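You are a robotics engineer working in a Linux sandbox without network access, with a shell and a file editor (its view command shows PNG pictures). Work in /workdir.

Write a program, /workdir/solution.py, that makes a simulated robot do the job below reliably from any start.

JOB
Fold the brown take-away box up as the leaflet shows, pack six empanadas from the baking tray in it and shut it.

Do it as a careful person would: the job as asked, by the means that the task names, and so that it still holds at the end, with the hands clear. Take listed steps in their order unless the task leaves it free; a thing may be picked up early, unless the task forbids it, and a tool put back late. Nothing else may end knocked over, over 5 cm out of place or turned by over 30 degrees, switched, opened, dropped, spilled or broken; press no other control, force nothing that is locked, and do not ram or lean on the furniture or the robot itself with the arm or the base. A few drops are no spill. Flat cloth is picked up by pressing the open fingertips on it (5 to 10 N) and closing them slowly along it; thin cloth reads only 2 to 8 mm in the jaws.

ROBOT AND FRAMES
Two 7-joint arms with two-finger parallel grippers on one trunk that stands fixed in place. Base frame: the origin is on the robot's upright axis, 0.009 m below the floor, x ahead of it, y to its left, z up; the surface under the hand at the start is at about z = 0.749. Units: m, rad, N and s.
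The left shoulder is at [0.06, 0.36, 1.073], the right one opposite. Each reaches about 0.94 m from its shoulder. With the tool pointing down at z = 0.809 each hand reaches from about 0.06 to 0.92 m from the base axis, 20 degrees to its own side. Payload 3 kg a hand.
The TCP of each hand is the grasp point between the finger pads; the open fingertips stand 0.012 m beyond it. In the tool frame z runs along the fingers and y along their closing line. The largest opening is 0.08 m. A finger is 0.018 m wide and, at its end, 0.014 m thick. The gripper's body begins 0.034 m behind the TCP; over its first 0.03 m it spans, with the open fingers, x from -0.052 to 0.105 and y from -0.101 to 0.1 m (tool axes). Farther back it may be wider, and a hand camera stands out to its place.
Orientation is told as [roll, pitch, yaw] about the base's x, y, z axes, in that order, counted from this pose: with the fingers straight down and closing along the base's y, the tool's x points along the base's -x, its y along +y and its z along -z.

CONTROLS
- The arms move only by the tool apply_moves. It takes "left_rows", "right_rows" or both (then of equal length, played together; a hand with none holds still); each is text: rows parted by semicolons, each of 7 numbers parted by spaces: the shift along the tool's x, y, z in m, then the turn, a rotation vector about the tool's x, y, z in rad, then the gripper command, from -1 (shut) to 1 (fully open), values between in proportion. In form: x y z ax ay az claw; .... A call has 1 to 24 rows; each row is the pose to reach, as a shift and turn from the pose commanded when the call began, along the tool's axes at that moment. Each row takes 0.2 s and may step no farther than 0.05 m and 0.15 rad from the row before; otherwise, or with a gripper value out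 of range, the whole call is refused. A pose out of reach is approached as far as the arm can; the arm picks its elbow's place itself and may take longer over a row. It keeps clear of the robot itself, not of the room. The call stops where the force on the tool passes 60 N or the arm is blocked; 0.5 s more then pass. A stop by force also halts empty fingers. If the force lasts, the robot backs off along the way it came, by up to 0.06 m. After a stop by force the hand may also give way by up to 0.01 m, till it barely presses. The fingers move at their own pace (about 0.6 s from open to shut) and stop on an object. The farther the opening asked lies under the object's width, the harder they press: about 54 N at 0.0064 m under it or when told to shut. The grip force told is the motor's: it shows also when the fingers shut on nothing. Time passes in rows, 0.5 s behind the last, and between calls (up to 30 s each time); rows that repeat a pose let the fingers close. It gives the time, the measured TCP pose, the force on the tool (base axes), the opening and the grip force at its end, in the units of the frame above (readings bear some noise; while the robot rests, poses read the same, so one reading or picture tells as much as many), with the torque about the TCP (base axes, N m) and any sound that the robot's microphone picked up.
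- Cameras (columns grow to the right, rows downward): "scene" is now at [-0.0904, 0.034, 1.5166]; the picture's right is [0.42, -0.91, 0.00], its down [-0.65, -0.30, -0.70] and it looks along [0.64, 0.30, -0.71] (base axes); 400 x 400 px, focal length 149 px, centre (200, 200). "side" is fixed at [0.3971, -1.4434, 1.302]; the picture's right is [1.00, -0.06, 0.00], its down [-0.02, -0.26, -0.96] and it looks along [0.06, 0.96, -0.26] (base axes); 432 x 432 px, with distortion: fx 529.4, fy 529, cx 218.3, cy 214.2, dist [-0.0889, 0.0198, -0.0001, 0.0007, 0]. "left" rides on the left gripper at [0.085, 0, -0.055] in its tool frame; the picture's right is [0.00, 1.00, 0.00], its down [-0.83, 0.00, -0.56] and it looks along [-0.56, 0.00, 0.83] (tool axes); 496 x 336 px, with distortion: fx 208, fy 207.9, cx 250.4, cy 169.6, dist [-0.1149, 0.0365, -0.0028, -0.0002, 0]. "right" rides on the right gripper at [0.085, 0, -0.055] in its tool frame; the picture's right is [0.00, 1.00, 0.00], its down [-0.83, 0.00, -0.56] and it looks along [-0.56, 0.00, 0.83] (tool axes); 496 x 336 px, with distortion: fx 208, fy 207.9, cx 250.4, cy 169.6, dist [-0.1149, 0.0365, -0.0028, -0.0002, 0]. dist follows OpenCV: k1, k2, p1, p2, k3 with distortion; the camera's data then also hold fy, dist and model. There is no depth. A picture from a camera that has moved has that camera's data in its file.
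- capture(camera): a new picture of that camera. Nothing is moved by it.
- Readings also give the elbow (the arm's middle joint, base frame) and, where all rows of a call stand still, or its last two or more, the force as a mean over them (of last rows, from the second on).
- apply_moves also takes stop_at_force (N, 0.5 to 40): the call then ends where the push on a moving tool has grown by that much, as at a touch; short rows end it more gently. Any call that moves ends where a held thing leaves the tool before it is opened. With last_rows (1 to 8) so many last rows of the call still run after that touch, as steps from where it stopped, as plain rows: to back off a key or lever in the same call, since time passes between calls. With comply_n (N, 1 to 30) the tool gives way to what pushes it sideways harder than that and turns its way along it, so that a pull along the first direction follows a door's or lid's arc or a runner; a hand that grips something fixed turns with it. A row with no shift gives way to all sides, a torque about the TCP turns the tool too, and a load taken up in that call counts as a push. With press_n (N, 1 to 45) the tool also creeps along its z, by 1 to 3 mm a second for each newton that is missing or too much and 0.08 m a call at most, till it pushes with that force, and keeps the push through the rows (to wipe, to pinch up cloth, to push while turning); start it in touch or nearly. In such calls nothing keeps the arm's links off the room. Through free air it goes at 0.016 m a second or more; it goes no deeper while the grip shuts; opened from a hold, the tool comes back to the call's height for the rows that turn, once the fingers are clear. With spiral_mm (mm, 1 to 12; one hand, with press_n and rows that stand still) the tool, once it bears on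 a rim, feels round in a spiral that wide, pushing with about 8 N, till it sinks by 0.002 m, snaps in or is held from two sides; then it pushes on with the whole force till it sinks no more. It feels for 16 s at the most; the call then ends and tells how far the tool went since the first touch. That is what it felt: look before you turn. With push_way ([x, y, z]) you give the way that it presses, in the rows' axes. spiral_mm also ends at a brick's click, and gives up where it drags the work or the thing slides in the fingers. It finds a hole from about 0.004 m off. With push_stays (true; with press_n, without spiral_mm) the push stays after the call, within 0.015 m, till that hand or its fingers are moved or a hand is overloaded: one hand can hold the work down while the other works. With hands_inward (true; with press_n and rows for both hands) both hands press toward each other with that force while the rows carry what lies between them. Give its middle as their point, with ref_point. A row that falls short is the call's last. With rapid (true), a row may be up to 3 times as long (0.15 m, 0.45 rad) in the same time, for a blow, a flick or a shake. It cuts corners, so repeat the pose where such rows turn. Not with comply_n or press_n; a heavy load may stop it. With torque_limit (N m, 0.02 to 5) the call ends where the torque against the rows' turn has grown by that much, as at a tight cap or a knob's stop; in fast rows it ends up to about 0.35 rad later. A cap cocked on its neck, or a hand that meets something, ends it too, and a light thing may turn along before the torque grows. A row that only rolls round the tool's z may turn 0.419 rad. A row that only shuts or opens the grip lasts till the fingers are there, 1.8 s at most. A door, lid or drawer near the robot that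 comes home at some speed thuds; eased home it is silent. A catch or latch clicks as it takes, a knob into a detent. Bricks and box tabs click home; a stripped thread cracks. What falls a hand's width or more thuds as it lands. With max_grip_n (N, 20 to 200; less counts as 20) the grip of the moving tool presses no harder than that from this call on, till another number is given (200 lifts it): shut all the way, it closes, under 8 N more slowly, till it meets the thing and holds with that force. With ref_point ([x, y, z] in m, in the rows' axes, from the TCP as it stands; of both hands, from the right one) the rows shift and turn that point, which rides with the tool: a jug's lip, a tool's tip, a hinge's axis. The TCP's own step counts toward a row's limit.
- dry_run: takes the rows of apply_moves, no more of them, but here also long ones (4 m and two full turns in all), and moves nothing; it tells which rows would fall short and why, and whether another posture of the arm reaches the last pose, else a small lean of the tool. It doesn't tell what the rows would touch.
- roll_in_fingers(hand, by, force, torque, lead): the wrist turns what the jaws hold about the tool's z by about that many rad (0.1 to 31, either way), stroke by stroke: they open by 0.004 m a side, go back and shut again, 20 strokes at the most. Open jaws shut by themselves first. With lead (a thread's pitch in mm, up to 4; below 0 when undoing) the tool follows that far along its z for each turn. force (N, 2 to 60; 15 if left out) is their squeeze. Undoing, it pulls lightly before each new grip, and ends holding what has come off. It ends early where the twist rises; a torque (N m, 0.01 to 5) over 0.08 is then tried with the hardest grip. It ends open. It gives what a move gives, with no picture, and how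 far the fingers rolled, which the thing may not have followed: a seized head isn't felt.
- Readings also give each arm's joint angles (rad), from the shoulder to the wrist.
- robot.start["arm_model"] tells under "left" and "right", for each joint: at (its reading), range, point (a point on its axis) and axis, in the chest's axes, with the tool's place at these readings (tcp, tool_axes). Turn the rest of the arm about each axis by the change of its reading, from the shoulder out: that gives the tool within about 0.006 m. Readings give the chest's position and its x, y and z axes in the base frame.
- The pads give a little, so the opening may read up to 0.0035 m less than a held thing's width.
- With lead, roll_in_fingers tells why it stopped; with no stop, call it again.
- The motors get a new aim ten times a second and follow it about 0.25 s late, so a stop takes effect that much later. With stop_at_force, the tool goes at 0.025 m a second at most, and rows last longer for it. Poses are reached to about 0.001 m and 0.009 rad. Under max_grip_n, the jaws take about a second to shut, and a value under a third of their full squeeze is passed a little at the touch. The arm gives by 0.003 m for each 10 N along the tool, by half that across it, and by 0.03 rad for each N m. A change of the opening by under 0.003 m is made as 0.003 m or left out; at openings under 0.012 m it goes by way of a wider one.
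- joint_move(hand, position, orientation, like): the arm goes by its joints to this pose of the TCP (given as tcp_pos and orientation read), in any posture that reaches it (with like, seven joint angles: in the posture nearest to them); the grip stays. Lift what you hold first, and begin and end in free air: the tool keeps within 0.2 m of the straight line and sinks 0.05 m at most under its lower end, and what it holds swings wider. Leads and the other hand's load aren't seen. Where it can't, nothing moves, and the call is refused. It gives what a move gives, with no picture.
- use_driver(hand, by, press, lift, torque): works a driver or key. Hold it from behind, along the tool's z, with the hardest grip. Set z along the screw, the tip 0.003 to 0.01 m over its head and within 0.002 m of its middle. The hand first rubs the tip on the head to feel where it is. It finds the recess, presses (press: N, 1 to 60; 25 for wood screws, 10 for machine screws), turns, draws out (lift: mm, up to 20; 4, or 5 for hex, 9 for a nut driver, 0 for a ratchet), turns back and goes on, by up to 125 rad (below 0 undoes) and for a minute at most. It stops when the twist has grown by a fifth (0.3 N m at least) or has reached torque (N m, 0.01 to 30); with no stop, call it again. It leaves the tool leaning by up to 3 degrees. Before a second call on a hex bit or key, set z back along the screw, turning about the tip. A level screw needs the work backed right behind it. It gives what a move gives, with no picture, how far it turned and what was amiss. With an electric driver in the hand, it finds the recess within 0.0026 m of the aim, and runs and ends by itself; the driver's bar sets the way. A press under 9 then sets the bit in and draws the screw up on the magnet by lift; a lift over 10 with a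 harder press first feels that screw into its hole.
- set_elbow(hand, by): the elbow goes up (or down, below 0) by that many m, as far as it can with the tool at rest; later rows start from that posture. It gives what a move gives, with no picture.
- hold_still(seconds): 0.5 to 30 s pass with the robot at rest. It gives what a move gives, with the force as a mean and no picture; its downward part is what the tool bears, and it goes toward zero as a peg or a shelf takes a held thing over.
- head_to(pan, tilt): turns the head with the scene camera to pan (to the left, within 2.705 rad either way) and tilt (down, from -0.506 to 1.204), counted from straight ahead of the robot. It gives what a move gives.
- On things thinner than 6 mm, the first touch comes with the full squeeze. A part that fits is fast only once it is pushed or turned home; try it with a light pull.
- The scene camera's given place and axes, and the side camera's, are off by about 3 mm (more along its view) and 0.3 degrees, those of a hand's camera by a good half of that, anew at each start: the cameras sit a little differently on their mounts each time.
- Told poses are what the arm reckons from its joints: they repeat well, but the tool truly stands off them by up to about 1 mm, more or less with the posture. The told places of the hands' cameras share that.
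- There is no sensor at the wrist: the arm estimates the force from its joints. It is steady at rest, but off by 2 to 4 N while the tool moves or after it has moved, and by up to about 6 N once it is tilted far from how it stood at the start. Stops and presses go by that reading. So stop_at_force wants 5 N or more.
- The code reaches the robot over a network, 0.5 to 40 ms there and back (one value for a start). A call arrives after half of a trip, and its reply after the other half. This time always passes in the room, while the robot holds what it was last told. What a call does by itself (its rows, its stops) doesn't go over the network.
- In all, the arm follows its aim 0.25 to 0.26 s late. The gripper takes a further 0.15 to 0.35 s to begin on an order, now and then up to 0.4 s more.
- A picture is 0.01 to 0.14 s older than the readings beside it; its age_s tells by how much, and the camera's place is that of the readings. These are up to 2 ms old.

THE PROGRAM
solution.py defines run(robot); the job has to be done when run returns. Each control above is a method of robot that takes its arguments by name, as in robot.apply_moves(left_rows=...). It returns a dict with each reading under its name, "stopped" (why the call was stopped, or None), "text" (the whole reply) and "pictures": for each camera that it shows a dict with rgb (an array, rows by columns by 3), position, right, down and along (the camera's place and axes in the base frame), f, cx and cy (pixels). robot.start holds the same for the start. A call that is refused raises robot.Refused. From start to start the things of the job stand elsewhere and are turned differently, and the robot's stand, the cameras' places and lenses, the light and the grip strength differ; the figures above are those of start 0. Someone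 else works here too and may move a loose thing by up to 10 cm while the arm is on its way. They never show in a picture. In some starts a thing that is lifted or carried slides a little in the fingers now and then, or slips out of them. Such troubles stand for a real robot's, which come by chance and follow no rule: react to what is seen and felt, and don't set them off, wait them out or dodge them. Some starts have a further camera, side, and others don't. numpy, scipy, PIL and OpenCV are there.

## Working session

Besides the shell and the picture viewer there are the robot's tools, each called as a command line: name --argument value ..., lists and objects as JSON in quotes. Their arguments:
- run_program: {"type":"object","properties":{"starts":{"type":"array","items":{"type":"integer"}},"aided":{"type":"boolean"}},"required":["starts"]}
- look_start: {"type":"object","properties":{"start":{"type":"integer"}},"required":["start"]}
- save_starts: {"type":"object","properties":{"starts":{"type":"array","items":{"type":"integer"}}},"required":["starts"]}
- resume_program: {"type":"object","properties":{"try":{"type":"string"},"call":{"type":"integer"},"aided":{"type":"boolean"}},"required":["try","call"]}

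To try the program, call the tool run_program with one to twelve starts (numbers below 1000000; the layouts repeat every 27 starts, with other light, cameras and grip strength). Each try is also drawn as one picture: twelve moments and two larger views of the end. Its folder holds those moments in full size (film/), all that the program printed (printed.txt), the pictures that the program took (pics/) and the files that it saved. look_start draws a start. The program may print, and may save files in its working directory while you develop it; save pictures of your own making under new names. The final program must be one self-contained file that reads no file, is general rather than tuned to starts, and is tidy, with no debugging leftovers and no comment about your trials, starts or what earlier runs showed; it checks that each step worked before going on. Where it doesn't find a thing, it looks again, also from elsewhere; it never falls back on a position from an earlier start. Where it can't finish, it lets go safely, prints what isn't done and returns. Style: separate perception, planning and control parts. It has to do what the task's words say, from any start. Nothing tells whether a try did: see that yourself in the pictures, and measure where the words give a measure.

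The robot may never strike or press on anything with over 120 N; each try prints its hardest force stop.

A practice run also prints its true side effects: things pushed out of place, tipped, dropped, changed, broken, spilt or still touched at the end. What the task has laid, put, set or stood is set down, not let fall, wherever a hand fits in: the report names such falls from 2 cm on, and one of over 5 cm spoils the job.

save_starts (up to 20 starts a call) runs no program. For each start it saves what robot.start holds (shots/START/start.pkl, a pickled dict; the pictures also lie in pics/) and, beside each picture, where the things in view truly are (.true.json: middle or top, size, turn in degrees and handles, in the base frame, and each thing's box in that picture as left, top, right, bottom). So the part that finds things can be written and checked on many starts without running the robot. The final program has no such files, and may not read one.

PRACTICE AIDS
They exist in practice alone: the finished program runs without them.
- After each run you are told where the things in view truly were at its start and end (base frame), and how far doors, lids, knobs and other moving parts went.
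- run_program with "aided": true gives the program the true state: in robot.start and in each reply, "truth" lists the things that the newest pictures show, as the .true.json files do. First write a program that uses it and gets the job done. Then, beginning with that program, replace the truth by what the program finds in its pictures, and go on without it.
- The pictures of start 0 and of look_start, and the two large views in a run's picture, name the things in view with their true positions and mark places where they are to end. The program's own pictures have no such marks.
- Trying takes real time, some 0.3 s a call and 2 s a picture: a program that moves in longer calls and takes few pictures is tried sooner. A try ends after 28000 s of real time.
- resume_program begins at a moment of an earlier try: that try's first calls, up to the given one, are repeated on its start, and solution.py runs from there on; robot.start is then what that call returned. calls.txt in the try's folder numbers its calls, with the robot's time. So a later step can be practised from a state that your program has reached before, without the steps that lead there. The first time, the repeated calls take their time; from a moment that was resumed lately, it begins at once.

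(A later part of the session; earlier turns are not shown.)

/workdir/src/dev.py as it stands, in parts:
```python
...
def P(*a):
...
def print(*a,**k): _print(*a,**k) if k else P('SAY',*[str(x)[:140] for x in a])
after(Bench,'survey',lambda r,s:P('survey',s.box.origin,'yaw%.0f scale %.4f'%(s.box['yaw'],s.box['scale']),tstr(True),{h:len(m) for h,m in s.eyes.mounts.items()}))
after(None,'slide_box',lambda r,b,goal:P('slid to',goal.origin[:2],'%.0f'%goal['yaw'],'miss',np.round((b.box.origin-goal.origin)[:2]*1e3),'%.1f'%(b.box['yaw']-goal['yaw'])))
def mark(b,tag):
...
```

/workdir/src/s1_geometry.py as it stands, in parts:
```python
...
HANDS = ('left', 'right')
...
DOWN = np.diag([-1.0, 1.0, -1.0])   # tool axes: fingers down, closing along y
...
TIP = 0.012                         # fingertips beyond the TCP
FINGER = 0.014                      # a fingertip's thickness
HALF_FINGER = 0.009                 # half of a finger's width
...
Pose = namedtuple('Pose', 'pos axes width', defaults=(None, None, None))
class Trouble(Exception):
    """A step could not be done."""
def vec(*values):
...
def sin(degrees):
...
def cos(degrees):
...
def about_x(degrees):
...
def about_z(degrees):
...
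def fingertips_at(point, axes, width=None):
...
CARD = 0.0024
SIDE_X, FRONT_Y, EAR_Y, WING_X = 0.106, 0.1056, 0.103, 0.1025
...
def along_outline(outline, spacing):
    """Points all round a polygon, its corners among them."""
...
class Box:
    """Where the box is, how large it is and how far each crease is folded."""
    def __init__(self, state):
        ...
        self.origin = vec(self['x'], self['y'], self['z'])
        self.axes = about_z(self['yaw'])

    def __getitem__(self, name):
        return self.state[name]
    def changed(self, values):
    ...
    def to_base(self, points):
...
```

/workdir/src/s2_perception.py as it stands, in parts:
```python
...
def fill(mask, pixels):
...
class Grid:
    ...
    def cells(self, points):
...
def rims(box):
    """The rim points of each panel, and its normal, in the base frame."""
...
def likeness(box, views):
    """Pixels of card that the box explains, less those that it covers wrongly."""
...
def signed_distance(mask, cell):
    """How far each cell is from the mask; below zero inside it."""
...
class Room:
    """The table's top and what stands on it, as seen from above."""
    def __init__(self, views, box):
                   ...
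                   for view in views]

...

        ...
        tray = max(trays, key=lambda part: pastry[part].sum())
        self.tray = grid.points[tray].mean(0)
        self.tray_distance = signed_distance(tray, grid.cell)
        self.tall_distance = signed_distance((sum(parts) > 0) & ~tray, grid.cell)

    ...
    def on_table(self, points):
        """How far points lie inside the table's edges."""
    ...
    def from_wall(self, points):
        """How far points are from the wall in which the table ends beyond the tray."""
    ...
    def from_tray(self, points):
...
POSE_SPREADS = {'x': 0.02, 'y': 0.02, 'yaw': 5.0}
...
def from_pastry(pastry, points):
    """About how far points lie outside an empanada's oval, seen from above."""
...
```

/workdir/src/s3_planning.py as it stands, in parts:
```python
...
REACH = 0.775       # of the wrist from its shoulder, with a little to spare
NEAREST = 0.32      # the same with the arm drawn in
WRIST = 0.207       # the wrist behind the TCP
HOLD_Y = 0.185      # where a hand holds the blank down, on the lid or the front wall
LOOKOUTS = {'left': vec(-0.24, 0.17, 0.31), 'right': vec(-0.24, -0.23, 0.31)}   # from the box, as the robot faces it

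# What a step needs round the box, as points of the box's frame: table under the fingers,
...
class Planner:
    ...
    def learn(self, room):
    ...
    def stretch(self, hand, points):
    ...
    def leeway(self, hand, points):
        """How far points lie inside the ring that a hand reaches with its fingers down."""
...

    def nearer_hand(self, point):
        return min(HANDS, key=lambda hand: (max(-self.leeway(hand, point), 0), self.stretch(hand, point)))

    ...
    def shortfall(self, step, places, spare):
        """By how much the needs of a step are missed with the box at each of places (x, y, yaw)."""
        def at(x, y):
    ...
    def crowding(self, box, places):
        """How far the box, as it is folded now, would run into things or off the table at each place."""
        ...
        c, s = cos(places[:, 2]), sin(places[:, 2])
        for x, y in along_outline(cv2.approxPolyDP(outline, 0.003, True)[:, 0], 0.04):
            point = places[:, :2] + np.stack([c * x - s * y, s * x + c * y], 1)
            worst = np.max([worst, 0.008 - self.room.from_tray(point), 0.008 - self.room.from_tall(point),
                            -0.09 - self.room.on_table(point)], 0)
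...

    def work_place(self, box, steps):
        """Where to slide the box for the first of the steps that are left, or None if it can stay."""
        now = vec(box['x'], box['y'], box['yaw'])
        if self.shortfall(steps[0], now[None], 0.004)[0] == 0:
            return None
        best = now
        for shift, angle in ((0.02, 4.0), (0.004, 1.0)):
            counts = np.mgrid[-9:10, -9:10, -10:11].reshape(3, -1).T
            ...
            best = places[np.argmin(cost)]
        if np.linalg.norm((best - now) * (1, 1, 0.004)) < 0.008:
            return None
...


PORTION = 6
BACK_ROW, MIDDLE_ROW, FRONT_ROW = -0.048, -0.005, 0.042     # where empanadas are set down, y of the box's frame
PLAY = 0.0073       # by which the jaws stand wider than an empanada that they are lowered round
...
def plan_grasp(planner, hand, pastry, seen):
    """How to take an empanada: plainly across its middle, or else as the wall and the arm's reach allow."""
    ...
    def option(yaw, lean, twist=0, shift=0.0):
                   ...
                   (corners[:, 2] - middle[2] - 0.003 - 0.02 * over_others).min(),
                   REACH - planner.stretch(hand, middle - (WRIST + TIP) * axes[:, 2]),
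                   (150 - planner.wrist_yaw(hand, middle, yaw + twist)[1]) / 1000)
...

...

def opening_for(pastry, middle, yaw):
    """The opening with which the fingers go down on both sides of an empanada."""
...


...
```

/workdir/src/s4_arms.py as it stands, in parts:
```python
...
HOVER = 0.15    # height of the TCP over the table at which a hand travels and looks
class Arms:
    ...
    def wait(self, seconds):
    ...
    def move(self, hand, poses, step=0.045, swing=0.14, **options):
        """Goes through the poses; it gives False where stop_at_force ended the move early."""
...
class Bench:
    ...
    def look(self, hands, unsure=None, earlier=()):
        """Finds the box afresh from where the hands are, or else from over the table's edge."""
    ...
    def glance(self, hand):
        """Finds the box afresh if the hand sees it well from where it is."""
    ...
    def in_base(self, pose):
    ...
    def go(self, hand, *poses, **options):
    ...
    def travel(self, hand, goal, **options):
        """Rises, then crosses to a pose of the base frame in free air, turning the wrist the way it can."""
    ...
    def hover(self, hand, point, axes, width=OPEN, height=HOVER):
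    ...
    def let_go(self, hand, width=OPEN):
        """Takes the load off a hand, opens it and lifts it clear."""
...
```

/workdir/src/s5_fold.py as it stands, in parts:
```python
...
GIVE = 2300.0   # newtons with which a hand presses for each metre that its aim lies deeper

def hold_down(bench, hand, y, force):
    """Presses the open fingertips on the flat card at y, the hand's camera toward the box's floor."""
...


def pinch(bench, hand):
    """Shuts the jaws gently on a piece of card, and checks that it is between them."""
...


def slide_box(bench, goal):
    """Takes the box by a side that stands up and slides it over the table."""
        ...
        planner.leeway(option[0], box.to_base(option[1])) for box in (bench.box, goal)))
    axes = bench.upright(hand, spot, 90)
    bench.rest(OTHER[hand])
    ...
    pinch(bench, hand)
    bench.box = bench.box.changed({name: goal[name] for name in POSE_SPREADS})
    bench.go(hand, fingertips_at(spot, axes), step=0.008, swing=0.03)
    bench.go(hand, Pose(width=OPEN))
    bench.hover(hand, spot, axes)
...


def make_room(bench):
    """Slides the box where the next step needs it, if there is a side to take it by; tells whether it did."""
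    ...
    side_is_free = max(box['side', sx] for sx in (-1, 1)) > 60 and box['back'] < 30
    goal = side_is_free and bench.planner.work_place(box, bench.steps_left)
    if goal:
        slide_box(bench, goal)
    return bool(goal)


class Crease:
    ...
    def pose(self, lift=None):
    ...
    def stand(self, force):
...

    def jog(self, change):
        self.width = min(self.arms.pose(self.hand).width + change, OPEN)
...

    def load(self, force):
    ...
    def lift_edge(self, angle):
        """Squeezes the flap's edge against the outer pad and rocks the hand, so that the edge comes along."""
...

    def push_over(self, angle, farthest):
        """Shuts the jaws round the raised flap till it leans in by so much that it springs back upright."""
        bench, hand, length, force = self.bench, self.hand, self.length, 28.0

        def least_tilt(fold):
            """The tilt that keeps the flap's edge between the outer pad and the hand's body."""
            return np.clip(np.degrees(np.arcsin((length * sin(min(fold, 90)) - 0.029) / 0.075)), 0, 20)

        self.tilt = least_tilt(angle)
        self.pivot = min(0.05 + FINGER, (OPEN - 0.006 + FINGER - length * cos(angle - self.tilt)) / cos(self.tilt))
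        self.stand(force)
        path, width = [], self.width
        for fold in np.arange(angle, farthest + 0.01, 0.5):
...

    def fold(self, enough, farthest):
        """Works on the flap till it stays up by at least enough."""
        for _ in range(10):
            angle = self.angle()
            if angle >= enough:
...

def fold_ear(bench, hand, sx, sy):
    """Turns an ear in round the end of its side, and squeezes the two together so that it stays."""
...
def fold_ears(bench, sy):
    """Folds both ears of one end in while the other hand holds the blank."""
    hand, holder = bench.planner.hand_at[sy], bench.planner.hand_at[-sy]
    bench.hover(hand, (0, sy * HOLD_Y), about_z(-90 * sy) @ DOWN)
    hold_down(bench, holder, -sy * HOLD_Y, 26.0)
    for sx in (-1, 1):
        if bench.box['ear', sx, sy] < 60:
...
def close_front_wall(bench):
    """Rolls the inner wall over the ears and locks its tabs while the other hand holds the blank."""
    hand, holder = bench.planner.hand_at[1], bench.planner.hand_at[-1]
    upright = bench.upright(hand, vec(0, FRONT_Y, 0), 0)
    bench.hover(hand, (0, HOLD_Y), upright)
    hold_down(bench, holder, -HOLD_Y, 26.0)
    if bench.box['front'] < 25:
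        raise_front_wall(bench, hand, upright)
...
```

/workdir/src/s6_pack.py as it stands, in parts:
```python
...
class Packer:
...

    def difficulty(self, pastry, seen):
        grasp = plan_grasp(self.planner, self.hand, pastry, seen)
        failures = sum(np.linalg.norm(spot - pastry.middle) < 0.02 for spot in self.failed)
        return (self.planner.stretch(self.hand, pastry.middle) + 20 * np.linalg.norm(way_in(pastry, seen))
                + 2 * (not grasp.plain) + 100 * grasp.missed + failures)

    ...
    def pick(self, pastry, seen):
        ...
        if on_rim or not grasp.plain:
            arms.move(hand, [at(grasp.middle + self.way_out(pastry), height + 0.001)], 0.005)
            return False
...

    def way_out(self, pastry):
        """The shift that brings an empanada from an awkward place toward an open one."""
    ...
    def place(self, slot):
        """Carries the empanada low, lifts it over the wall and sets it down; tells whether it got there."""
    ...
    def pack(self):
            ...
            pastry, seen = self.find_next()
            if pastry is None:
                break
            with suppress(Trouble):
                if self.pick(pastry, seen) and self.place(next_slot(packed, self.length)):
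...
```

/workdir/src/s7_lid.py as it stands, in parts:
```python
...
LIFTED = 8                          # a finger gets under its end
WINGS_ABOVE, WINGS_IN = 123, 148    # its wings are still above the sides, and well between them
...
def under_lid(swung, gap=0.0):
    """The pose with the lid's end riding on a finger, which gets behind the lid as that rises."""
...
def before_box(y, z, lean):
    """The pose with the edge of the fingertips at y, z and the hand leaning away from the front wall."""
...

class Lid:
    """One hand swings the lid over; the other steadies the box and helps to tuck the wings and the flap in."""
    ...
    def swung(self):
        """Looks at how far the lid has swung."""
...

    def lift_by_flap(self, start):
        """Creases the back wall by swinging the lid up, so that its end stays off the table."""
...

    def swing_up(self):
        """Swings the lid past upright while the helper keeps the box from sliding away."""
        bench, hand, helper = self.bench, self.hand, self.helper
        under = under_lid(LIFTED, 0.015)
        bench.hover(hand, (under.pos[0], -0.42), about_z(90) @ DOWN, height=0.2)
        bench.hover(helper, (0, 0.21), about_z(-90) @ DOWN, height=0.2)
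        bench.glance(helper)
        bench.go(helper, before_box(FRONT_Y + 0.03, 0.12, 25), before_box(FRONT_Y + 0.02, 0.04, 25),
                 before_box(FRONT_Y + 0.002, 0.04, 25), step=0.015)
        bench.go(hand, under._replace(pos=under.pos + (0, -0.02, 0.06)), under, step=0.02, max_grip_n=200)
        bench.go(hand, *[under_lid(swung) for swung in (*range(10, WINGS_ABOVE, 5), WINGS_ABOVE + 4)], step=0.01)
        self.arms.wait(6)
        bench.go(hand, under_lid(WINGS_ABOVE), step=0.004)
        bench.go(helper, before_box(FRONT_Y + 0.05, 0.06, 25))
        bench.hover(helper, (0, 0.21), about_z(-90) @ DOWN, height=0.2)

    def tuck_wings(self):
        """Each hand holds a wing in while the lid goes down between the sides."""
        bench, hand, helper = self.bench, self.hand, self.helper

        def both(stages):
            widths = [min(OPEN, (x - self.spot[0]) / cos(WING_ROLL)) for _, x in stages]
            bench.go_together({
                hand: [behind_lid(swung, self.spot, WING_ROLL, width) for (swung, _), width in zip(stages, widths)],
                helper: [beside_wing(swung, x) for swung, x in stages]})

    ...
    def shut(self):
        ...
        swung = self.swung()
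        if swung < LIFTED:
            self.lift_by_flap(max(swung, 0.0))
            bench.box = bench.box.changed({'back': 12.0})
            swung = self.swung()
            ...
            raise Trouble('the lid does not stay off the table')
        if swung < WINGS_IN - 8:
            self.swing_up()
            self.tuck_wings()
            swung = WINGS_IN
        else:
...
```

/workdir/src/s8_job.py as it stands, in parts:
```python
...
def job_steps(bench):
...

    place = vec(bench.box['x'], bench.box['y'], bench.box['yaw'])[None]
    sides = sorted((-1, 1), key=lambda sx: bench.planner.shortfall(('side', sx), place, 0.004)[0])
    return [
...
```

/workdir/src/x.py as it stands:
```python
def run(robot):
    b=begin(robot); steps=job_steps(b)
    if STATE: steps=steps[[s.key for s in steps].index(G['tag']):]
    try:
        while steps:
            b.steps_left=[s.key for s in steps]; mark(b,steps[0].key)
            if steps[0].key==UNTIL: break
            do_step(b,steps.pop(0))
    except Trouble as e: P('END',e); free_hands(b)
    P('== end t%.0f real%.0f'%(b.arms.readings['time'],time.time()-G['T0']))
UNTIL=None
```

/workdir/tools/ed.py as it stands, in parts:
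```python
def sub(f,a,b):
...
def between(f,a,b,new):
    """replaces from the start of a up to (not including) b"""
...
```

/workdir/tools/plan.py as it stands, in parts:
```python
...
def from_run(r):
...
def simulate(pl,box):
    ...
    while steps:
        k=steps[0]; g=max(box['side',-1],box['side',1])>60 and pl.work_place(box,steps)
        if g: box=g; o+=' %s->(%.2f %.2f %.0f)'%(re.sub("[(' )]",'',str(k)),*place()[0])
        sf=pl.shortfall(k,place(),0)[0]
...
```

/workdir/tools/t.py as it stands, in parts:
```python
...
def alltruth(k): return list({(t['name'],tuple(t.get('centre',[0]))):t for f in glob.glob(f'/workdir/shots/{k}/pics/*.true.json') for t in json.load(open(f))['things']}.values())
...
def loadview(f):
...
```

```bash
cd /workdir && sed -n '1,/^class Room/p' src/s2_perception.py | sed -n '1,150p'; sed -n '/^Pastry = /,$p' src/s2_perception.py; grep -n -A8 '^def large_parts\|^def signed_distance' src/s2_perception.py
```

```text
# ======================================================================
# Perception
# ======================================================================

# Colours are told apart by their warmth: log(red / blue), counted from white.
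TABLE_WARMTH, CARD_WARMTH, PASTRY_WARMTH = -0.13, 0.17, 0.72
BLEED = 0.4                               # pixels by which blur widens bright card
PAD_MIDDLE = vec(0.0002, 0.005, 0.0016)   # of a pad's picture, tool axes, y from its face
RIMS = {name: np.insert(along_outline(panel.outline, 0.006), 2, CARD / 2, axis=1)
        for name, panel in PANELS.items()}


def sample(image, pixels, outside=0.0):
    """Values of an image at pixel places that need not be whole."""
    return ndimage.map_coordinates(image, [pixels[..., 1] - 0.5, pixels[..., 0] - 0.5],
                                   order=1, cval=outside, output=np.float32)


def fill(mask, pixels):
    cv2.fillPoly(mask, [np.round((pixels - 0.5) * 8).astype(np.int32)], 1, shift=3)


class View:
    """A picture with its camera's geometry and the kind of each pixel."""

    def __init__(self, picture):
        self.rgb = cv2.GaussianBlur(picture['rgb'].astype(np.float32), (0, 0), 0.7)
        self.shape = self.rgb.shape[:2]
        self.position = np.array(picture['position'], float)
        self.axes = np.array([picture[k] for k in ('right', 'down', 'along')], float)
        self.focal = vec(picture['f'], picture.get('fy', picture['f']))
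        self.centre = vec(picture['cx'], picture['cy'])
        self.dist = np.array(picture.get('dist', np.zeros(5)), float)
        self.warmth = np.log((self.rgb[..., 0] + 4) / (self.rgb[..., 2] + 4))
        self.seen = np.ones(self.shape, bool)
        self.card = self.table = self.evidence = None

    def classify(self, white, solids):
        """Sorts the pixels, given white's warmth and the corners of what blocks the view."""
        hidden = np.zeros(self.shape, np.uint8)
        for corners in solids:
            if ((corners - self.position) @ self.axes[2]).min() > 0:
                fill(hidden, cv2.convexHull(self.project(corners).astype(np.float32))[:, 0])
        self.seen = hidden == 0
        self.warmth = self.warmth - white
        reddish = np.log((self.rgb[..., 0] + 4) / (self.rgb[..., 1] + 4)) > white / 2 - 0.06
        self.card = self.seen & reddish & (self.warmth > CARD_WARMTH)
        self.table = self.seen & (self.warmth < TABLE_WARMTH)
        self.evidence = np.where(self.card, 1.0, np.where(self.table, -1.0, -0.4)) * self.seen

    def project(self, points):
        local = (np.asarray(points, float) - self.position) @ self.axes.T
        flat = local[..., :2] / np.maximum(local[..., 2:], 0.01)
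        x, y = np.clip(flat[..., 0], -2, 2), np.clip(flat[..., 1], -2, 2)
        k1, k2, p1, p2, k3 = self.dist
        r2 = np.minimum(x * x + y * y, 3.2)
        radial = 1 + r2 * (k1 + r2 * (k2 + r2 * k3))
        skew = np.stack([2 * p1 * x * y + p2 * (r2 + 2 * x * x), p1 * (r2 + 2 * y * y) + 2 * p2 * x * y], -1)
        return (flat * radial[..., None] + skew) * self.focal + self.centre

    def rays(self, pixels):
        flat = ((np.asarray(pixels, float) - self.centre) / self.focal).reshape(-1, 1, 2)
        flat = cv2.undistortPoints(flat, np.eye(3), self.dist)[:, 0]
        return np.insert(flat, 2, 1.0, axis=1) @ self.axes

    def on_level(self, pixels, z):
        rays = self.rays(pixels)
        return self.position + rays * ((z - self.position[2]) / rays[:, 2:])

    def near(self, image, point, radius):
        """The median of an image round the place where a point shows."""
        u, v = self.project(point).astype(int)
        return float(np.median(image[v - radius:v + radius, u - radius:u + radius]))


class Grid:
    """Square cells on a level plane of the base frame."""

    def __init__(self, middle, half, cell):
        self.cell = cell
        self.corner = np.asarray(middle[:2]) - half
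        steps = (np.arange(int(2 * half / cell)) + 0.5) * cell
        x, y = np.meshgrid(self.corner[0] + steps, self.corner[1] + steps)
        self.points = np.dstack([x, y, np.full_like(x, middle[2])])

    def cells(self, points):
        return (np.asarray(points)[..., :2] - self.corner) / self.cell

    def gather(self, view, image):
        return sample(image.astype(np.float32), view.project(self.points))


def block(pose, xs, ys, zs):
    return pose.pos + np.array([(x, y, z) for x in xs for y in ys for z in zs]) @ pose.axes.T


def finger_solids(pose):
    half = pose.width / 2
    return [np.vstack([block(pose, (-0.012, 0.012), (s * (half - 0.003), s * (half + 0.017)), (TIP + 0.003,)),
                       block(pose, (-0.013, 0.013), (s * (half - 0.003), s * (half + 0.031)), (-0.036,))])
            for s in (-1, 1)]


def hand_solids(pose):
    """Convex pieces, as their corners, that cover a hand."""
    return finger_solids(pose) + [block(pose, (-0.055, 0.032), (-0.106, 0.106), (-0.032, -0.06))]


def arm_solids(pose):
    """The same for a hand with its camera and wrist."""
    return hand_solids(pose) + [block(pose, (-0.055, 0.035), (-0.106, 0.106), (-0.06, -0.11)),
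                                block(pose, (0.0, 0.11), (-0.025, 0.025), (-0.03, -0.11)),
                                block(pose, (-0.07, 0.07), (-0.07, 0.07), (-0.11, -0.27))]


def mount_error(view, pose):
    """How far a hand's camera sits off its told place, in tool axes, by its two black pads."""
    brightness = view.rgb.max(2)
    pixels, areas = [], []
    for s in (-1, 1):
        pad = pose.pos + pose.axes @ (PAD_MIDDLE * (1, s, 1) + (0, s * pose.width / 2, 0))
        dark = view.near(brightness, pad, 8)
        light = view.near(brightness, finger_shaft(pose, s), 4)
        blobs, _ = ndimage.label(ndimage.binary_opening(brightness < dark + 0.35 * (light - dark), np.ones((7, 7))))
        u, v = view.project(pad).astype(int)
        rows, columns = np.nonzero(blobs == blobs[v, u])
        pixels.append((columns.mean() + 0.5, rows.mean() + 0.5))
        areas.append(len(rows))
    rays = view.rays(pixels) @ pose.axes
    if max(areas) > 1.08 * min(areas) or rays[1, 1] - rays[0, 1] < 0.1:
        return None
    depth = (pose.width + 2 * PAD_MIDDLE[1]) / (rays[1, 1] - rays[0, 1])
    error = PAD_MIDDLE * (1, 0, 1) - depth * rays.mean(0) - (view.position - pose.pos) @ pose.axes
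    return error if np.linalg.norm(error) < 0.01 else None


def finger_shaft(pose, side):
    return pose.pos + pose.axes @ vec(0.003, side * (pose.width / 2 + 0.012), -0.016)


def rims(box):
    """The rim points of each panel, and its normal, in the base frame."""
    return {name: (box.to_base(RIMS[name] @ axes.T + shift), box.axes @ axes[:, 2])
            for name, (axes, shift) in box.folds().items()}


def silhouette(view, panel_rims):
    mask = np.zeros(view.shape, np.uint8)
Pastry = namedtuple('Pastry', 'middle yaw length width')
PASTRY_RIM = 0.0115     # height over the table at which an empanada is widest


def from_pastry(pastry, points):
    """About how far points lie outside an empanada's oval, seen from above."""
    local = (np.asarray(points)[..., :2] - pastry.middle[:2]) @ about_z(pastry.yaw)[:2, :2] + 1e-9
    half = vec(pastry.length, pastry.width) / 2
    radius = np.linalg.norm(local / half, axis=-1)
    return radius * (radius - 1) / np.linalg.norm(local / half ** 2, axis=-1)


def match_ovals(grid, evidence):
    """Explains the evidence for pastry on a grid with ovals, the best fitting first."""
    patch = Grid(np.zeros(3), 22.6 * grid.cell, grid.cell).points
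    ovals = [Pastry(np.zeros(3), yaw, 0.09, 0.045) for yaw in range(0, 180, 10)]
    kernels = []
    for oval in ovals:
        gap = from_pastry(oval, patch)
        inside, ring = gap < -0.001, (gap > 0.003) & (gap < 0.011)
        kernels.append((inside / inside.sum() - 0.5 * ring / ring.sum()).astype(np.float32))
    found, evidence = [], evidence.copy()
    while len(found) < 12:
        scores = np.array([cv2.filter2D(evidence, -1, kernel) for kernel in kernels])
        k, row, column = np.unravel_index(scores.argmax(), scores.shape)
        if scores[k, row, column] < 0.8:
            break
        found.append(ovals[k]._replace(middle=grid.points[row, column]))
        evidence[from_pastry(found[-1], grid.points) < 0] = -1
    return found


def measure_pastry(view, mask, level):
    """The place and size of an empanada from its pixels."""
    contours = cv2.findContours(mask.astype(np.uint8), cv2.RETR_EXTERNAL, cv2.CHAIN_APPROX_NONE)[0]
    outline = view.on_level(max(contours, key=cv2.contourArea)[:, 0] + 0.5, level)
    moments = cv2.moments(1000 * outline[:, :2].astype(np.float32))
    yaw = heading((moments['mu20'] - moments['mu02'], 2 * moments['mu11'])) / 2
    local = outline @ about_z(yaw)
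    return Pastry(about_z(yaw) @ (local.min(0) + local.max(0)) / 2, yaw, *np.ptp(local, axis=0)[:2])


def pastry_pixels(view, box):
    """Pastry is warmer than the card behind it, and upright card is warmer than flat card."""
    panel_rims = rims(box)
    upright = {name: rim for name, rim in panel_rims.items() if abs(rim[1][2]) < 0.7}
    on_card, on_wall = (cv2.dilate(silhouette(view, part), np.ones((7, 7))) > 0 for part in (panel_rims, upright))
    floor = view.warmth[view.card & (silhouette(view, {'floor': panel_rims['floor']}) > 0) & ~on_wall]
    card = np.percentile(floor, 25) if len(floor) > 4000 else 0.47
    least = np.select([on_wall, on_card], [card + 0.38, card + 0.22], 0.45)
    return ndimage.binary_opening(view.seen & (view.warmth > least))


def find_pastries(view, box):
    """The empanadas that a picture shows, in the box or outside it."""
    mask = pastry_pixels(view, box)
    level = box['z'] + PASTRY_RIM
    grid = Grid(view.on_level(view.centre, level)[0], 0.33, 0.003)
    steep = np.linalg.norm(grid.points - view.position, axis=2) < 2.3 * (view.position[2] - level)
    ovals = match_ovals(grid, grid.gather(view, np.where(mask, 1.0, -1.0) * view.seen) * steep)
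    if not ovals:
        return []
    points = view.on_level(np.stack([columns, rows], 1) + 0.5, level)
    gaps = np.array([from_pastry(oval, points) for oval in ovals])
    owners = np.full(view.shape, -1)
    owners[rows, columns] = np.where(gaps.min(0) < 0.012, gaps.argmin(0), -1)
    return [measure_pastry(view, owners == k, level) for k in range(len(ovals))
            if np.percentile(view.warmth[owners == k], 75) > PASTRY_WARMTH]
244:def signed_distance(mask, cell):
245-    """How far each cell is from the mask; below zero inside it."""
246-    if not mask.any():
247-        return np.ones(mask.shape, np.float32)
248-    return ((ndimage.distance_transform_edt(~mask) - ndimage.distance_transform_edt(mask)) * cell).astype(np.float32)
249-
250-
251:def large_parts(mask, cells):
252-    labels, count = ndimage.label(mask)
253-    return [labels == k for k in 1 + np.flatnonzero(np.bincount(labels.ravel(), minlength=count + 1)[1:] >= cells)]
254-
255-
256-class Room:
257-    """The table's top and what stands on it, as seen from above."""
258-
259-    def __init__(self, views, box):
```

```bash
cd /workdir && python - <<'E'
exec(open('/workdir/tools/plan.py').read())
pl,box=from_run('076_start12'); R=pl.room
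print(simulate(pl,box))
# true tray outline vs estimate
T=[t for t in alltruth(12) if t['name']=='baking tray'] or [t for t in alltruth(39) if t['name']=='baking tray']; t=T[0] if T else dict(centre=[.772,-.062],yaw=-48,size=[.18,.313]); print(t['centre'],t['yaw'],t['size'])
o=along_outline([(a*t['size'][0]/2,b*t['size'][1]/2) for a,b in((1,1),(1,-1),(-1,-1),(-1,1))],.05)@about_z(t['yaw'])[:2,:2].T+t['centre'][:2]
print(np.round(R.from_tray(o)*1e3))
S=600; im=np.full((560,560,3),255,np.uint8); px=lambda p:np.round(np.stack([(0.15-p[...,1])*S,(1.05-p[...,0])*S],-1)).astype(np.int32)
def poly(p,c): cv2.polylines(im,[px(p)],True,c,1,cv2.LINE_AA)
for m,c in((R.on_table(R.grid.points)>0,(255,230,200)),(R.tray_distance<0,(150,150,150)),(R.tall_distance<0,(0,200,0))):
    for p in px(R.grid.points[m]): cv2.circle(im,tuple(map(int,p)),2,c,-1)
poly(o,(0,0,0))
for h in HANDS:
    for r in(REACH,NEAREST): cv2.circle(im,tuple(map(int,px(pl.shoulders[h]))),int(r*S),(200,0,200),1)
for n,c in((145,(0,0,0)),(290,(255,0,0)),(324,(0,0,255)),(560,(0,140,255))):
    b=Box(pickle.load(open('runs/076_start12/state%04d.pkl'%n,'rb'))['box']); print(n,b.origin,b['yaw'],pl.crowding(b,vec(b['x'],b['y'],b['yaw'])[None]))
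    for p,_ in rims(b).values(): poly(p,c)
cv2.imwrite('v/c.png',im)
E
```

```text
(0.53 -0.43 -44) side,1->(0.47 -0.32 -9) ears,1->(0.50 -0.25 1) top->(0.46 -0.33 -8)
[0.772, -0.062] -48 [0.18, 0.313]
[  3.  -8.  -8. -10. -10.  -8.  -7.  16.   8.   6.   7.  24.   7.   8.   5.   7.   3.   5.  17.  -9. -15. -14.]
145 [ 0.5343 -0.4324  0.7487] -43.93226405680926 [0.]
290 [ 0.4454 -0.3161  0.7487] -7.573219375733501 [0.0108]
324 [ 0.5036 -0.2533  0.7487] 1.3241122081453993 [0.]
560 [ 0.4605 -0.3374  0.7487] -7.70504667212908 [0.]
```

View /workdir/v/c.png

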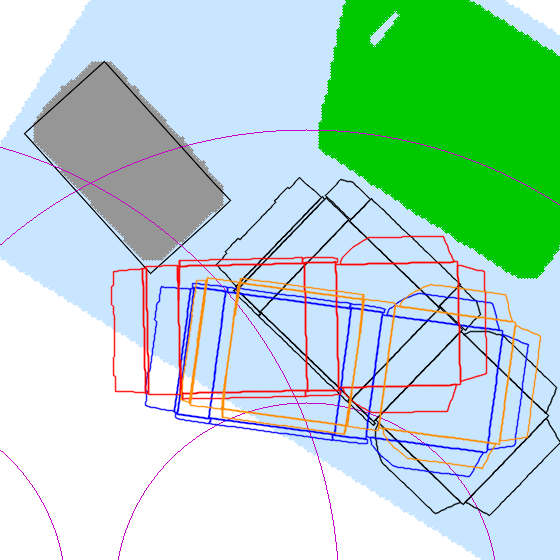

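```bash
cd /workdir && cat tools/ed.py && cp -r src src_076
python - <<'E'
exec(open('tools/ed.py').read())
import inspect
print(sub.__code__.co_varnames, between.__code__.co_varnames)
E
```

```text
def sub(f,a,b):
    import glob
    f=glob.glob('/workdir/src/'+f+'*')[0]; s=open(f).read(); assert s.count(a)==1,(f,a,s.count(a)); open(f,'w').write(s.replace(a,b))
def between(f,a,b,new):
    """replaces from the start of a up to (not including) b"""
    import glob
    f=glob.glob('/workdir/src/'+f+'*')[0]; s=open(f).read(); assert s.count(a)==1,(f,a,s.count(a)); i=s.index(a); j=s.index(b,i+1) if b else len(s); open(f,'w').write(s[:i]+new+s[j:])
('f', 'a', 'b', 'glob', 's') ('f', 'a', 'b', 'new', 'glob', 's', 'i', 'j')
```

```bash
cd /workdir && python - <<'E'
exec(open('tools/ed.py').read())
# --- tray as a rectangle
sub('s2','''        self.tray = grid.points[tray].mean(0)
        self.tray_distance = signed_distance(tray, grid.cell)
''','''        middle, size, angle = cv2.minAreaRect(grid.points[tray][:, :2].astype(np.float32))
        with_rim = np.zeros_like(covered)
        fill(with_rim, grid.cells(cv2.boxPoints((middle, np.add(size, 0.002), angle))))
        self.tray = vec(*middle, box['z'])
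        self.tray_distance = signed_distance(with_rim > 0, grid.cell)
''')
E
cat > tools/tray.py <<'E'
exec(open('/workdir/tools/t.py').read())
done=set()
for r in sorted(glob.glob('/workdir/runs/0[5-9]*_start*'))[::-1]:
    k=int(r.split('start')[1]); fs=sorted(glob.glob(r+'/view*.pkl'))
    if k in done or len(fs)<6 or int(fs[0][-8:-4])>2: continue
    T=[t for kk in (k%27,k%27+27) for t in alltruth(kk) if t['name']=='baking tray' and kk==k]
    T=T or [t for f in fs for t in pickle.load(open(f,'rb'))['truth'] if t['name']=='baking tray']
    if not T: continue
    done.add(k); t=T[0]
    V=[loadview(f) for f in fs[:6]]; box=Box(V[5].d['box'])
    R=Room(V[3:5]+[v for v in V[:2] if likeness(box,[v])>=0],box)
    o=np.array([(a*t['size'][0]/2,b*t['size'][1]/2) for a,b in((1,1),(1,0),(1,-1),(0,-1),(-1,-1),(-1,0),(-1,1),(0,1))])@about_z(t['yaw'])[:2,:2].T+t['centre'][:2]
    print(k,np.round(R.from_tray(o)*1e3).astype(int),end='; ')
E
python tools/tray.py
```

```text
7 [  3  -6  -6 -24 -10  -9   0  -3]; 3 [  4  -9  -8 -11  -6  -4  -4   0]; 26 [  0  -8 -11 -25  -8 -11  -5  -5]; 19 [  3 -10  -6  -6   4   0   3   2]; 13 [  9   5   0  -7  -8 -18 -13 -15]; 12 [  0  -6  -6 -17  -9  -9   5   0]; 5 [-10 -10  -8  -9  -4  -5  -4 -15]; 17 [ -9  -8   1  -2   0  -7  -5 -14]; 0 [ -8  -8   2   2   0 -12 -11 -16]; 10 [ -2  -9  -3  -7  -8  -9 -11 -14]; 33 [  5   3   3   3   6 -15 -15 -24]; 6 [ -6  -3   7   7   5 -18 -15 -25]; 4 [ -7  -8  25  21  20  -8  -9 -12]; 22 [  3  -4  14  14  14 -17  -4  -3]; 21 [ -5 -11 -12 -22  -4  -7  -1  -5]; 1 [ -2 -12 -11 -15  -7  -7  -1   1]; 
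```

```bash
cd /workdir && python - <<'E'
exec(open('tools/ed.py').read())
# --- planning
sub('s3','''WRIST = 0.207       # the wrist behind the TCP
''','''WRIST = 0.207       # the wrist behind the TCP
CRANK = 0.088       # the wrist's bending joint off the tool's axis
ARM = 0.703         # from the shoulder to that joint, nearly stretched
''')
sub('s3','''    def nearer_hand(self''','''    def slack(self, hand, pose):
        """How much farther the arm could stretch with the hand in a pose."""
        x, y, z = (pose.pos - self.shoulders[hand]) @ pose.axes
        return ARM - np.hypot(z - WRIST, np.hypot(x, y) - CRANK)

    def nearer_hand(self''')
sub('s3','[:, 0], 0.04):','[:, 0], 0.015):')
sub('s3','''0.008 - self.room.from_tray(point), 0.008 - self''','''0.01 - self.room.from_tray(point), 0.01 - self''')
between('s3','''        if np.linalg.norm((best - now) * (1, 1, 0.004)) < 0.008''','PORTION = 6','''        before, after = self.shortfall(steps[0], np.array([now, best]), 0.004)
        return self.way_to(box, best) if before - after > 0.002 else []

    def way_to(self, box, place):
        """The box at each stage of its way to a place, bowing out as far as it takes to pass the tray."""
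        share = np.linspace(0, 1, 9)[1:, None]
        bows = np.mgrid[-6:7, -6:7, :1].reshape(3, -1).T * 0.012
        ways = box.place + share * (place - box.place) + sin(180 * share) * bows[:, None]
        cost = self.crowding(box, ways.reshape(-1, 3)).reshape(len(bows), -1).sum(1) + 0.1 * np.linalg.norm(bows, axis=1)
        return [box.changed(dict(zip(('x', 'y', 'yaw'), stage))) for stage in ways[np.argmin(cost)]]


''')
sub('s3','''    def work_place(self, box, steps):
        """Where to slide the box for the first of the steps that are left, or None if it can stay."""
        now = vec(box['x'], box['y'], box['yaw'])
        if self.shortfall(steps[0], now[None], 0.004)[0] == 0:
            return None
        best = now
''','''    def way_to_work(self, box, steps):
        """The way to slide the box for the first of the steps that are left; it is empty if the box can stay."""
        best = now = box.place
        if self.shortfall(steps[0], now[None], 0.004)[0] < 0.002:
            return []
''')
sub('s1','''        self.axes = about_z(self['yaw'])
''','''        self.axes = about_z(self['yaw'])
        self.place = vec(self['x'], self['y'], self['yaw'])
''')
sub('s8','''    place = vec(bench.box['x'], bench.box['y'], bench.box['yaw'])[None]
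''','')
sub('s8',"('side', sx), place, 0.004)","('side', sx), bench.box.place[None], 0.004)")
sub('s3',"REACH - planner.stretch(hand, middle - (WRIST + TIP) * axes[:, 2]),","planner.slack(hand, fingertips_at(middle, axes)),")
sub('s3','''def opening_for(''','''def plan_drag(planner, hand, pastry, seen):
    """The least shift that brings an empanada to where it can be taken plainly, without pushing others."""
    room, others = planner.room, [other for other in seen if other is not pastry]
    span = (pastry.width + PLAY) / 2 + FINGER
    outline = pastry.middle + np.array([*product((-HALF_FINGER, HALF_FINGER), (-span, span), (0,)),
                                        *((side * pastry.length / 2, 0, 0) for side in (-1, 1))]) @ about_z(pastry.yaw).T
    inward = np.sign(room.from_tray(pastry.middle[None])[0])

    def cost(shift):
        margins = (room.from_wall(pastry.middle + shift) - 0.13, room.on_table(pastry.middle + shift) - 0.05,
                   REACH - planner.stretch(hand, pastry.middle + shift),
                   (inward * room.from_tray(outline + shift)).min() - 0.022,
                   *(2 * from_pastry(other, outline + share * shift).min() for other in others for share in (0.5, 1)))
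        return np.linalg.norm(shift) - 5 * np.minimum(margins, 0).sum()

    return min((about_z(way) @ vec(length, 0, 0) for way in range(0, 360, 15)
                for length in np.arange(0.012, 0.11, 0.008)), key=cost)


def opening_for(''')
# --- sliding
between('s5','def slide_box','    axes = bench.upright(hand, spot, 90)','''def slide_box(bench, way):
    """Takes the box by a side that stands up and slides it over the table."""
    planner = bench.planner
    spots = [vec(sx * (SIDE_X + 0.04 * cos(bench.box['side', sx])), 0, 0.036)
             for sx in (-1, 1) if bench.box['side', sx] > 60]
    hand, spot = max(product(HANDS, spots), key=lambda option: min(
        planner.leeway(option[0], box.to_base(option[1])) for box in (bench.box, *way)))
''')
sub('s5','''    bench.box = bench.box.changed({name: goal[name] for name in POSE_SPREADS})
    bench.go(hand, fingertips_at(spot, axes), step=0.008, swing=0.03)
''','''    bench.arms.move(hand, [fingertips_at(box.to_base(spot), box.axes @ axes) for box in way], 0.008, 0.03)
    bench.box = bench.box.changed({name: way[-1][name] for name in POSE_SPREADS})
''')
sub('s5','''    goal = side_is_free and bench.planner.work_place(box, bench.steps_left)
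    if goal:
        slide_box(bench, goal)
    return bool(goal)''','''    way = side_is_free and bench.planner.way_to_work(box, bench.steps_left)
    if way:
        slide_box(bench, way)
    return bool(way)''')
# --- holder and worker
between('s5','def hold_down','def pinch','''def hold_down(bench, sy, working_axes):
    """Brings a hand over one end of the box, and presses the other's open fingertips on the card at the other end."""
    worker, holder = bench.planner.hand_at[sy], bench.planner.hand_at[-sy]
    y, axes = -sy * HOLD_Y, about_z(90 * sy) @ DOWN
    goals = {worker: ((0, -y), working_axes), holder: ((0, y), axes)}
    for hand in sorted(goals, key=lambda hand: hand in bench.resting):
        bench.hover(hand, *goals[hand])
    bench.look([holder])
    bench.go(holder, Pose(vec(0, y, HOVER), axes), fingertips_at((0, y, CARD + 0.007), axes), step=0.03)
    bench.go(holder, fingertips_at((0, y, CARD - 26 / GIVE), axes), step=0.003)
    return worker, holder


''')
sub('s5','''    hand, holder = bench.planner.hand_at[sy], bench.planner.hand_at[-sy]
    bench.hover(hand, (0, sy * HOLD_Y), about_z(-90 * sy) @ DOWN)
    hold_down(bench, holder, -sy * HOLD_Y, 26.0)
''','''    hand, holder = hold_down(bench, sy, about_z(-90 * sy) @ DOWN)
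''')
sub('s5','''    hand, holder = bench.planner.hand_at[1], bench.planner.hand_at[-1]
    upright = bench.upright(hand, vec(0, FRONT_Y, 0), 0)
    bench.hover(hand, (0, HOLD_Y), upright)
    hold_down(bench, holder, -HOLD_Y, 26.0)
''','''    upright = bench.upright(bench.planner.hand_at[1], vec(0, FRONT_Y, 0), 0)
    hand, holder = hold_down(bench, 1, upright)
''')
# --- push_over
sub('s5','''            """The tilt that keeps the flap's edge between the outer pad and the hand's body."""
            return np.clip(np.degrees(np.arcsin((length * sin(min(fold, 90)) - 0.029) / 0.075)), 0, 20)
''','''            """The tilt that takes the load off the outer finger and keeps the flap's edge just above its pad."""
            return np.interp(length * sin(min(fold, 90)), (0.023, 0.026, 0.032, 0.055), (1.5, 2.5, 2.5, 20))
''')
sub('s5','''        self.stand(force)
        path, width''','''        self.stand(0.8 * force)
        self.load(force)
        path, width''')
sub('s5','''    def push_over(self, angle, farthest):''','''    def push_over(self, angle, farthest, force):''')
sub('s5','''        bench, hand, length, force = self.bench, self.hand, self.length, 28.0''','''        bench, hand, length = self.bench, self.hand, self.length''')
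between('s5','''        for _ in range(10):
            angle = self.angle()''','def fold_ear(','''        stops = 0
        for _ in range(10):
            angle = self.angle()
            if angle >= enough:
                return
            if stops > 2:
                break
            if make_room(self.bench):
                continue
            try:
                if self.length * sin(angle) < 0.023:
                    self.lift_edge(angle)
                else:
                    self.push_over(angle, farthest, 28.0 - 6 * stops)
                    farthest = min(farthest + 4, 165)
            except Trouble:
                stops += 1
                self.bench.let_go(self.hand)
        raise Trouble('a flap does not stay up')


''')
# --- packer
between('s6','''    def way_out(''','''    def jog(''','')
sub('s6','''            arms.move(hand, [at(grasp.middle + self.way_out(pastry), height + 0.001)], 0.005)''','''            arms.move(hand, [at(grasp.middle + plan_drag(self.planner, hand, pastry, seen), height + 0.001)], 0.005)''')
sub('s6','''            if pastry is None:
                break
''','''            if pastry is None or self.failures(pastry) > 2:
                break
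''')
sub('s6','''    def difficulty(self, pastry, seen):
        grasp = plan_grasp(self.planner, self.hand, pastry, seen)
        failures = sum(np.linalg.norm(spot - pastry.middle) < 0.02 for spot in self.failed)
''','''    def failures(self, pastry):
        return sum(np.linalg.norm(spot - pastry.middle) < 0.02 for spot in self.failed)

    def difficulty(self, pastry, seen):
        grasp = plan_grasp(self.planner, self.hand, pastry, seen)
''')
sub('s6','100 * grasp.missed + failures)','100 * grasp.missed + self.failures(pastry))')
# --- lid
sub('s7','''class Lid:''','''def astride_side(sx, back, width):
    """The pose with the fingers round a side's front end, or so far back from it, the hand leaning clear of the lid."""
    axes = about_x(-29) @ about_z(-90) @ DOWN
    return fingertips_at(vec(sx * SIDE_X, 0.07, 0.039) - back * axes[:, 2], axes, width)


class Lid:''')
sub('s7','''    def lift_by_flap(self, start):''','''    def hold_box(self):
        """The helper takes a side, since the box is too light to stay put while the lid is raised."""
        bench, helper = self.bench, self.helper
        sx = max((-1, 1), key=lambda side: min(0.03, *(
            bench.planner.leeway(helper, bench.box.to_base((side * SIDE_X, y, 0))) for y in (0.17, 0.21))))
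        bench.hover(helper, (0, 0.21), about_z(-90) @ DOWN, height=0.2)
        bench.glance(helper)
        bench.travel(helper, bench.in_base(astride_side(sx, 0.09, 0.036)))
        bench.go(helper, astride_side(sx, 0, 0.036), step=0.015)
        pinch(bench, helper)

    def release_box(self):
        bench, helper = self.bench, self.helper
        pos, axes, _ = self.arms.aim[helper]
        self.arms.move(helper, [Pose(width=0.036)] * 5 + [Pose(pos - 0.03 * axes[:, 2])], 0.015)
        bench.go(helper, before_box(0.19, 0.1, 25))
        bench.hover(helper, (0, 0.21), about_z(-90) @ DOWN, height=0.2)

    def lift_by_flap(self, start):''')
between('s7','''    def swing_up(self):''','''    def tuck_wings(self):''','''    def swing_up(self):
        """Gets a finger under the lid's end and swings the lid past upright."""
        bench, hand = self.bench, self.hand
        under = under_lid(LIFTED, 0.015)
        bench.hover(hand, (under.pos[0], -0.42), about_z(90) @ DOWN, height=0.2)
        bench.go(hand, under._replace(pos=under.pos + (0, -0.02, 0.06)), under, step=0.02, max_grip_n=200)
        bench.go(hand, *[under_lid(swung) for swung in (*range(10, WINGS_ABOVE, 5), WINGS_ABOVE + 4)], step=0.01)
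        self.arms.wait(6)
        bench.go(hand, under_lid(WINGS_ABOVE), step=0.004)

    def bring_over(self, swung):
        """Brings the lid from where it lies to just above the sides."""
        holding = swung < WINGS_ABOVE - 8
        if holding:
            self.hold_box()
        if swung < LIFTED:
            self.lift_by_flap(max(swung, 0.0))
            self.bench.box = self.bench.box.changed({'back': 12.0})
            if self.swung() < LIFTED:
                raise Trouble('the lid does not stay off the table')
        self.swing_up()
        if holding:
            self.release_box()

''')
between('s7','''        if swung < LIFTED:
            self.lift_by_flap(max(swung, 0.0))
            bench.box = bench''','''            self.tuck_wings()
''','''        if swung < WINGS_IN - 8:
            self.bring_over(swung)
''')
sub('dev',"lambda r,b,goal:P('slid to',goal.origin[:2],'%.0f'%goal['yaw'],'miss',np.round((b.box.origin-goal.origin)[:2]*1e3),'%.1f'%(b.box['yaw']-goal['yaw'])))","lambda r,b,w:P('slid to',w[-1].origin[:2],'%.0f'%w[-1]['yaw'],'miss',np.round((b.box.origin-w[-1].origin)[:2]*1e3),'%.1f'%(b.box['yaw']-w[-1]['yaw'])))")
s=open('tools/plan.py').read().replace("pl.work_place(box,steps)","pl.way_to_work(box,steps)").replace("if g: box=g; o+=' %s->(%.2f %.2f %.0f)'%(re.sub(\"[(' )]\",'',str(k)),*place()[0])","if g: c=pl.crowding(box,np.array([b.place for b in g])).max(); box=g[-1]; o+=' %s->(%.2f %.2f %.0f c%.0f)'%(re.sub(\"[(' )]\",'',str(k)),*place()[0],c*1e3)")
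s+='''
def from_views(r):
    V=[loadview(f) for f in runviews(r)[:6]]; box=Box(V[5].d['box']); pl=from_run(r)[0]
    pl.learn(Room(V[3:5]+[v for v in V[:2] if likeness(box,[v])>=0],box)); return pl,box
'''
open('tools/plan.py','w').write(s)
E
python tools/build.py && python - <<'E'
exec(open('/workdir/tools/plan.py').read())
for r in ('076_start12','076_start3','076_start19','075_start17'):
    t=time.time(); print(r,simulate(*from_views(r)),'%.0fs'%(time.time()-t))
E
python tools/build.py src/x.py 076_start13 961
```

```text
076_start12 (0.53 -0.43 -44) side,1->(0.47 -0.32 -9 c0) ears,1->(0.48 -0.28 1 c0) ears,-1->(0.51 -0.36 -12 c0) top->(0.46 -0.33 -8 c0) 1s
076_start3 (0.49 -0.05 -16) !side,-1:6 side,1->(0.46 0.08 0 c0) wing,-1->(0.45 0.09 6 c0) wing,1->(0.45 0.09 1 c0) 1s
076_start19 (0.66 -0.09 -28) side,1->(0.59 -0.09 -10 c0) 1s
075_start17 (0.50 0.12 -24) wing,-1->(0.52 0.09 -0 c0) 0s
```

resume_program --try "076_start13" --call 961 --aided true

```text
start 13: the program ran to its end; ended at 1702 s after 150 calls; force stops 1, the hardest at 62 N; side effects: none; picture: runs/077_start13/film.png
truly, at the start (base frame, m): brown take-away box middle [0.554, -0.045, 0.75], turned -169.0 degrees; empanada middle [0.682, 0.27, 0.764], turned 123.0 degrees; brown take-away box inside top [0.554, -0.047, 0.751], turned -169.0 degrees; empanada middle [0.628, 0.495, 0.764], turned 129.0 degrees; empanada middle [0.558, 0.446, 0.764], turned 122.0 degrees; empanada middle [0.752, 0.319, 0.764], turned 128.0 degrees; empanada middle [0.62, 0.358, 0.764], turned 127.0 degrees; empanada middle [0.69, 0.407, 0.764], turned 120.0 degrees; brown take-away box front wall middle [0.529, 0.084, 0.75], turned to -0.0 degrees (shut 90.0, open 0.0); brown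 take-away box right side middle [0.424, -0.07, 0.75], turned to 0.0 degrees (shut 90.0, open 0.0); brown take-away box right front ear middle [0.399, 0.06, 0.75], turned to -0.0 degrees (shut 90.0, open 0.0); brown take-away box wall top middle [0.524, 0.113, 0.75], turned to -0.0 degrees (shut 90.0, open 0.0); brown take-away box inner wall middle [0.518, 0.141, 0.75], turned to -0.0 degrees (shut 90.0, open 0.0); brown take-away box left side middle [0.684, -0.021, 0.75], turned to 0.0 degrees (shut 90.0, open 0.0); brown take-away box back wall middle [0.578, -0.175, 0.75], turned to -0.0 degrees (shut 90.0, open 0.0); brown take-away box left front ear middle [0.659, 0.109, 0.75], turned to -0.0 degrees (shut 90.0, open 0.0)
truly, at the end (base frame, m): brown take-away box middle [0.53, 0.081, 0.75], turned 173.0 degrees; empanada middle [0.576, 0.025, 0.762], turned -172.0 degrees; brown take-away box inside top [0.529, 0.079, 0.751], turned 173.0 degrees; empanada middle [0.58, 0.115, 0.762], turned 168.0 degrees; empanada middle [0.582, 0.066, 0.762], turned 172.0 degrees; empanada middle [0.484, 0.033, 0.762], turned 164.0 degrees; empanada middle [0.494, 0.129, 0.762], turned 176.0 degrees; empanada middle [0.49, 0.074, 0.762], turned 177.0 degrees; brown take-away box lid flap middle [0.537, 0.145, 0.907], turned to 88.1 degrees (shut 90.0, open 0.0); brown take-away box right lid wing middle [0.405, 0.072, 0.861], turned to 13.8 degrees (shut 90.0, open 0.0); brown take-away box lid middle [0.526, 0.051, 0.863], turned to 58.3 degrees (shut 90.0, open 0.0); brown take-away box inner wall middle [0.544, 0.205, 0.804], turned to 63.2 degrees (shut 90.0, open 0.0); brown take-away box right front ear middle [0.461, 0.196, 0.78], turned to 81.6 degrees (shut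 90.0, open 0.0); brown take-away box wall top middle [0.547, 0.226, 0.787], turned to 41.8 degrees (shut 90.0, open 0.0); brown take-away box right side middle [0.42, 0.093, 0.776], turned to 80.4 degrees (shut 90.0, open 0.0); brown take-away box front wall middle [0.544, 0.206, 0.767], turned to 40.1 degrees (shut 90.0, open 0.0)
truly, parts that move: brown take-away box front wall turns from 90 (shut) to 0 (open) degrees: -0 at the start, -0.1 to 92.8 on the way, 40.1 at the end; brown take-away box right side turns from 90 (shut) to 0 (open) degrees: 0 at the start, 0 to 136.4 on the way, 80.4 at the end; brown take-away box right front ear turns from 90 (shut) to 0 (open) degrees: -0 at the start, -1.7 to 152.7 on the way, 81.6 at the end; brown take-away box wall top turns from 90 (shut) to 0 (open) degrees: -0 at the start, -2 to 83.6 on the way, 41.8 at the end; brown take-away box inner wall turns from 90 (shut) to 0 (open) degrees: -0 at the start, -0 to 131.9 on the way, 63.2 at the end; brown take-away box left side turns from 90 (shut) to 0 (open) degrees: 0 at the start, 0 to 136.2 on the way, 81.2 at the end; brown take-away box back wall turns from 90 (shut) to 0 (open) degrees: -0 at the start, -1.2 to 95.8 on the way, 89.6 at the end; brown take-away box left front ear turns from 90 (shut) to 0 (open) degrees: -0 at the start, -1.3 to 151.7 on the way, 81.5 at the end
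```

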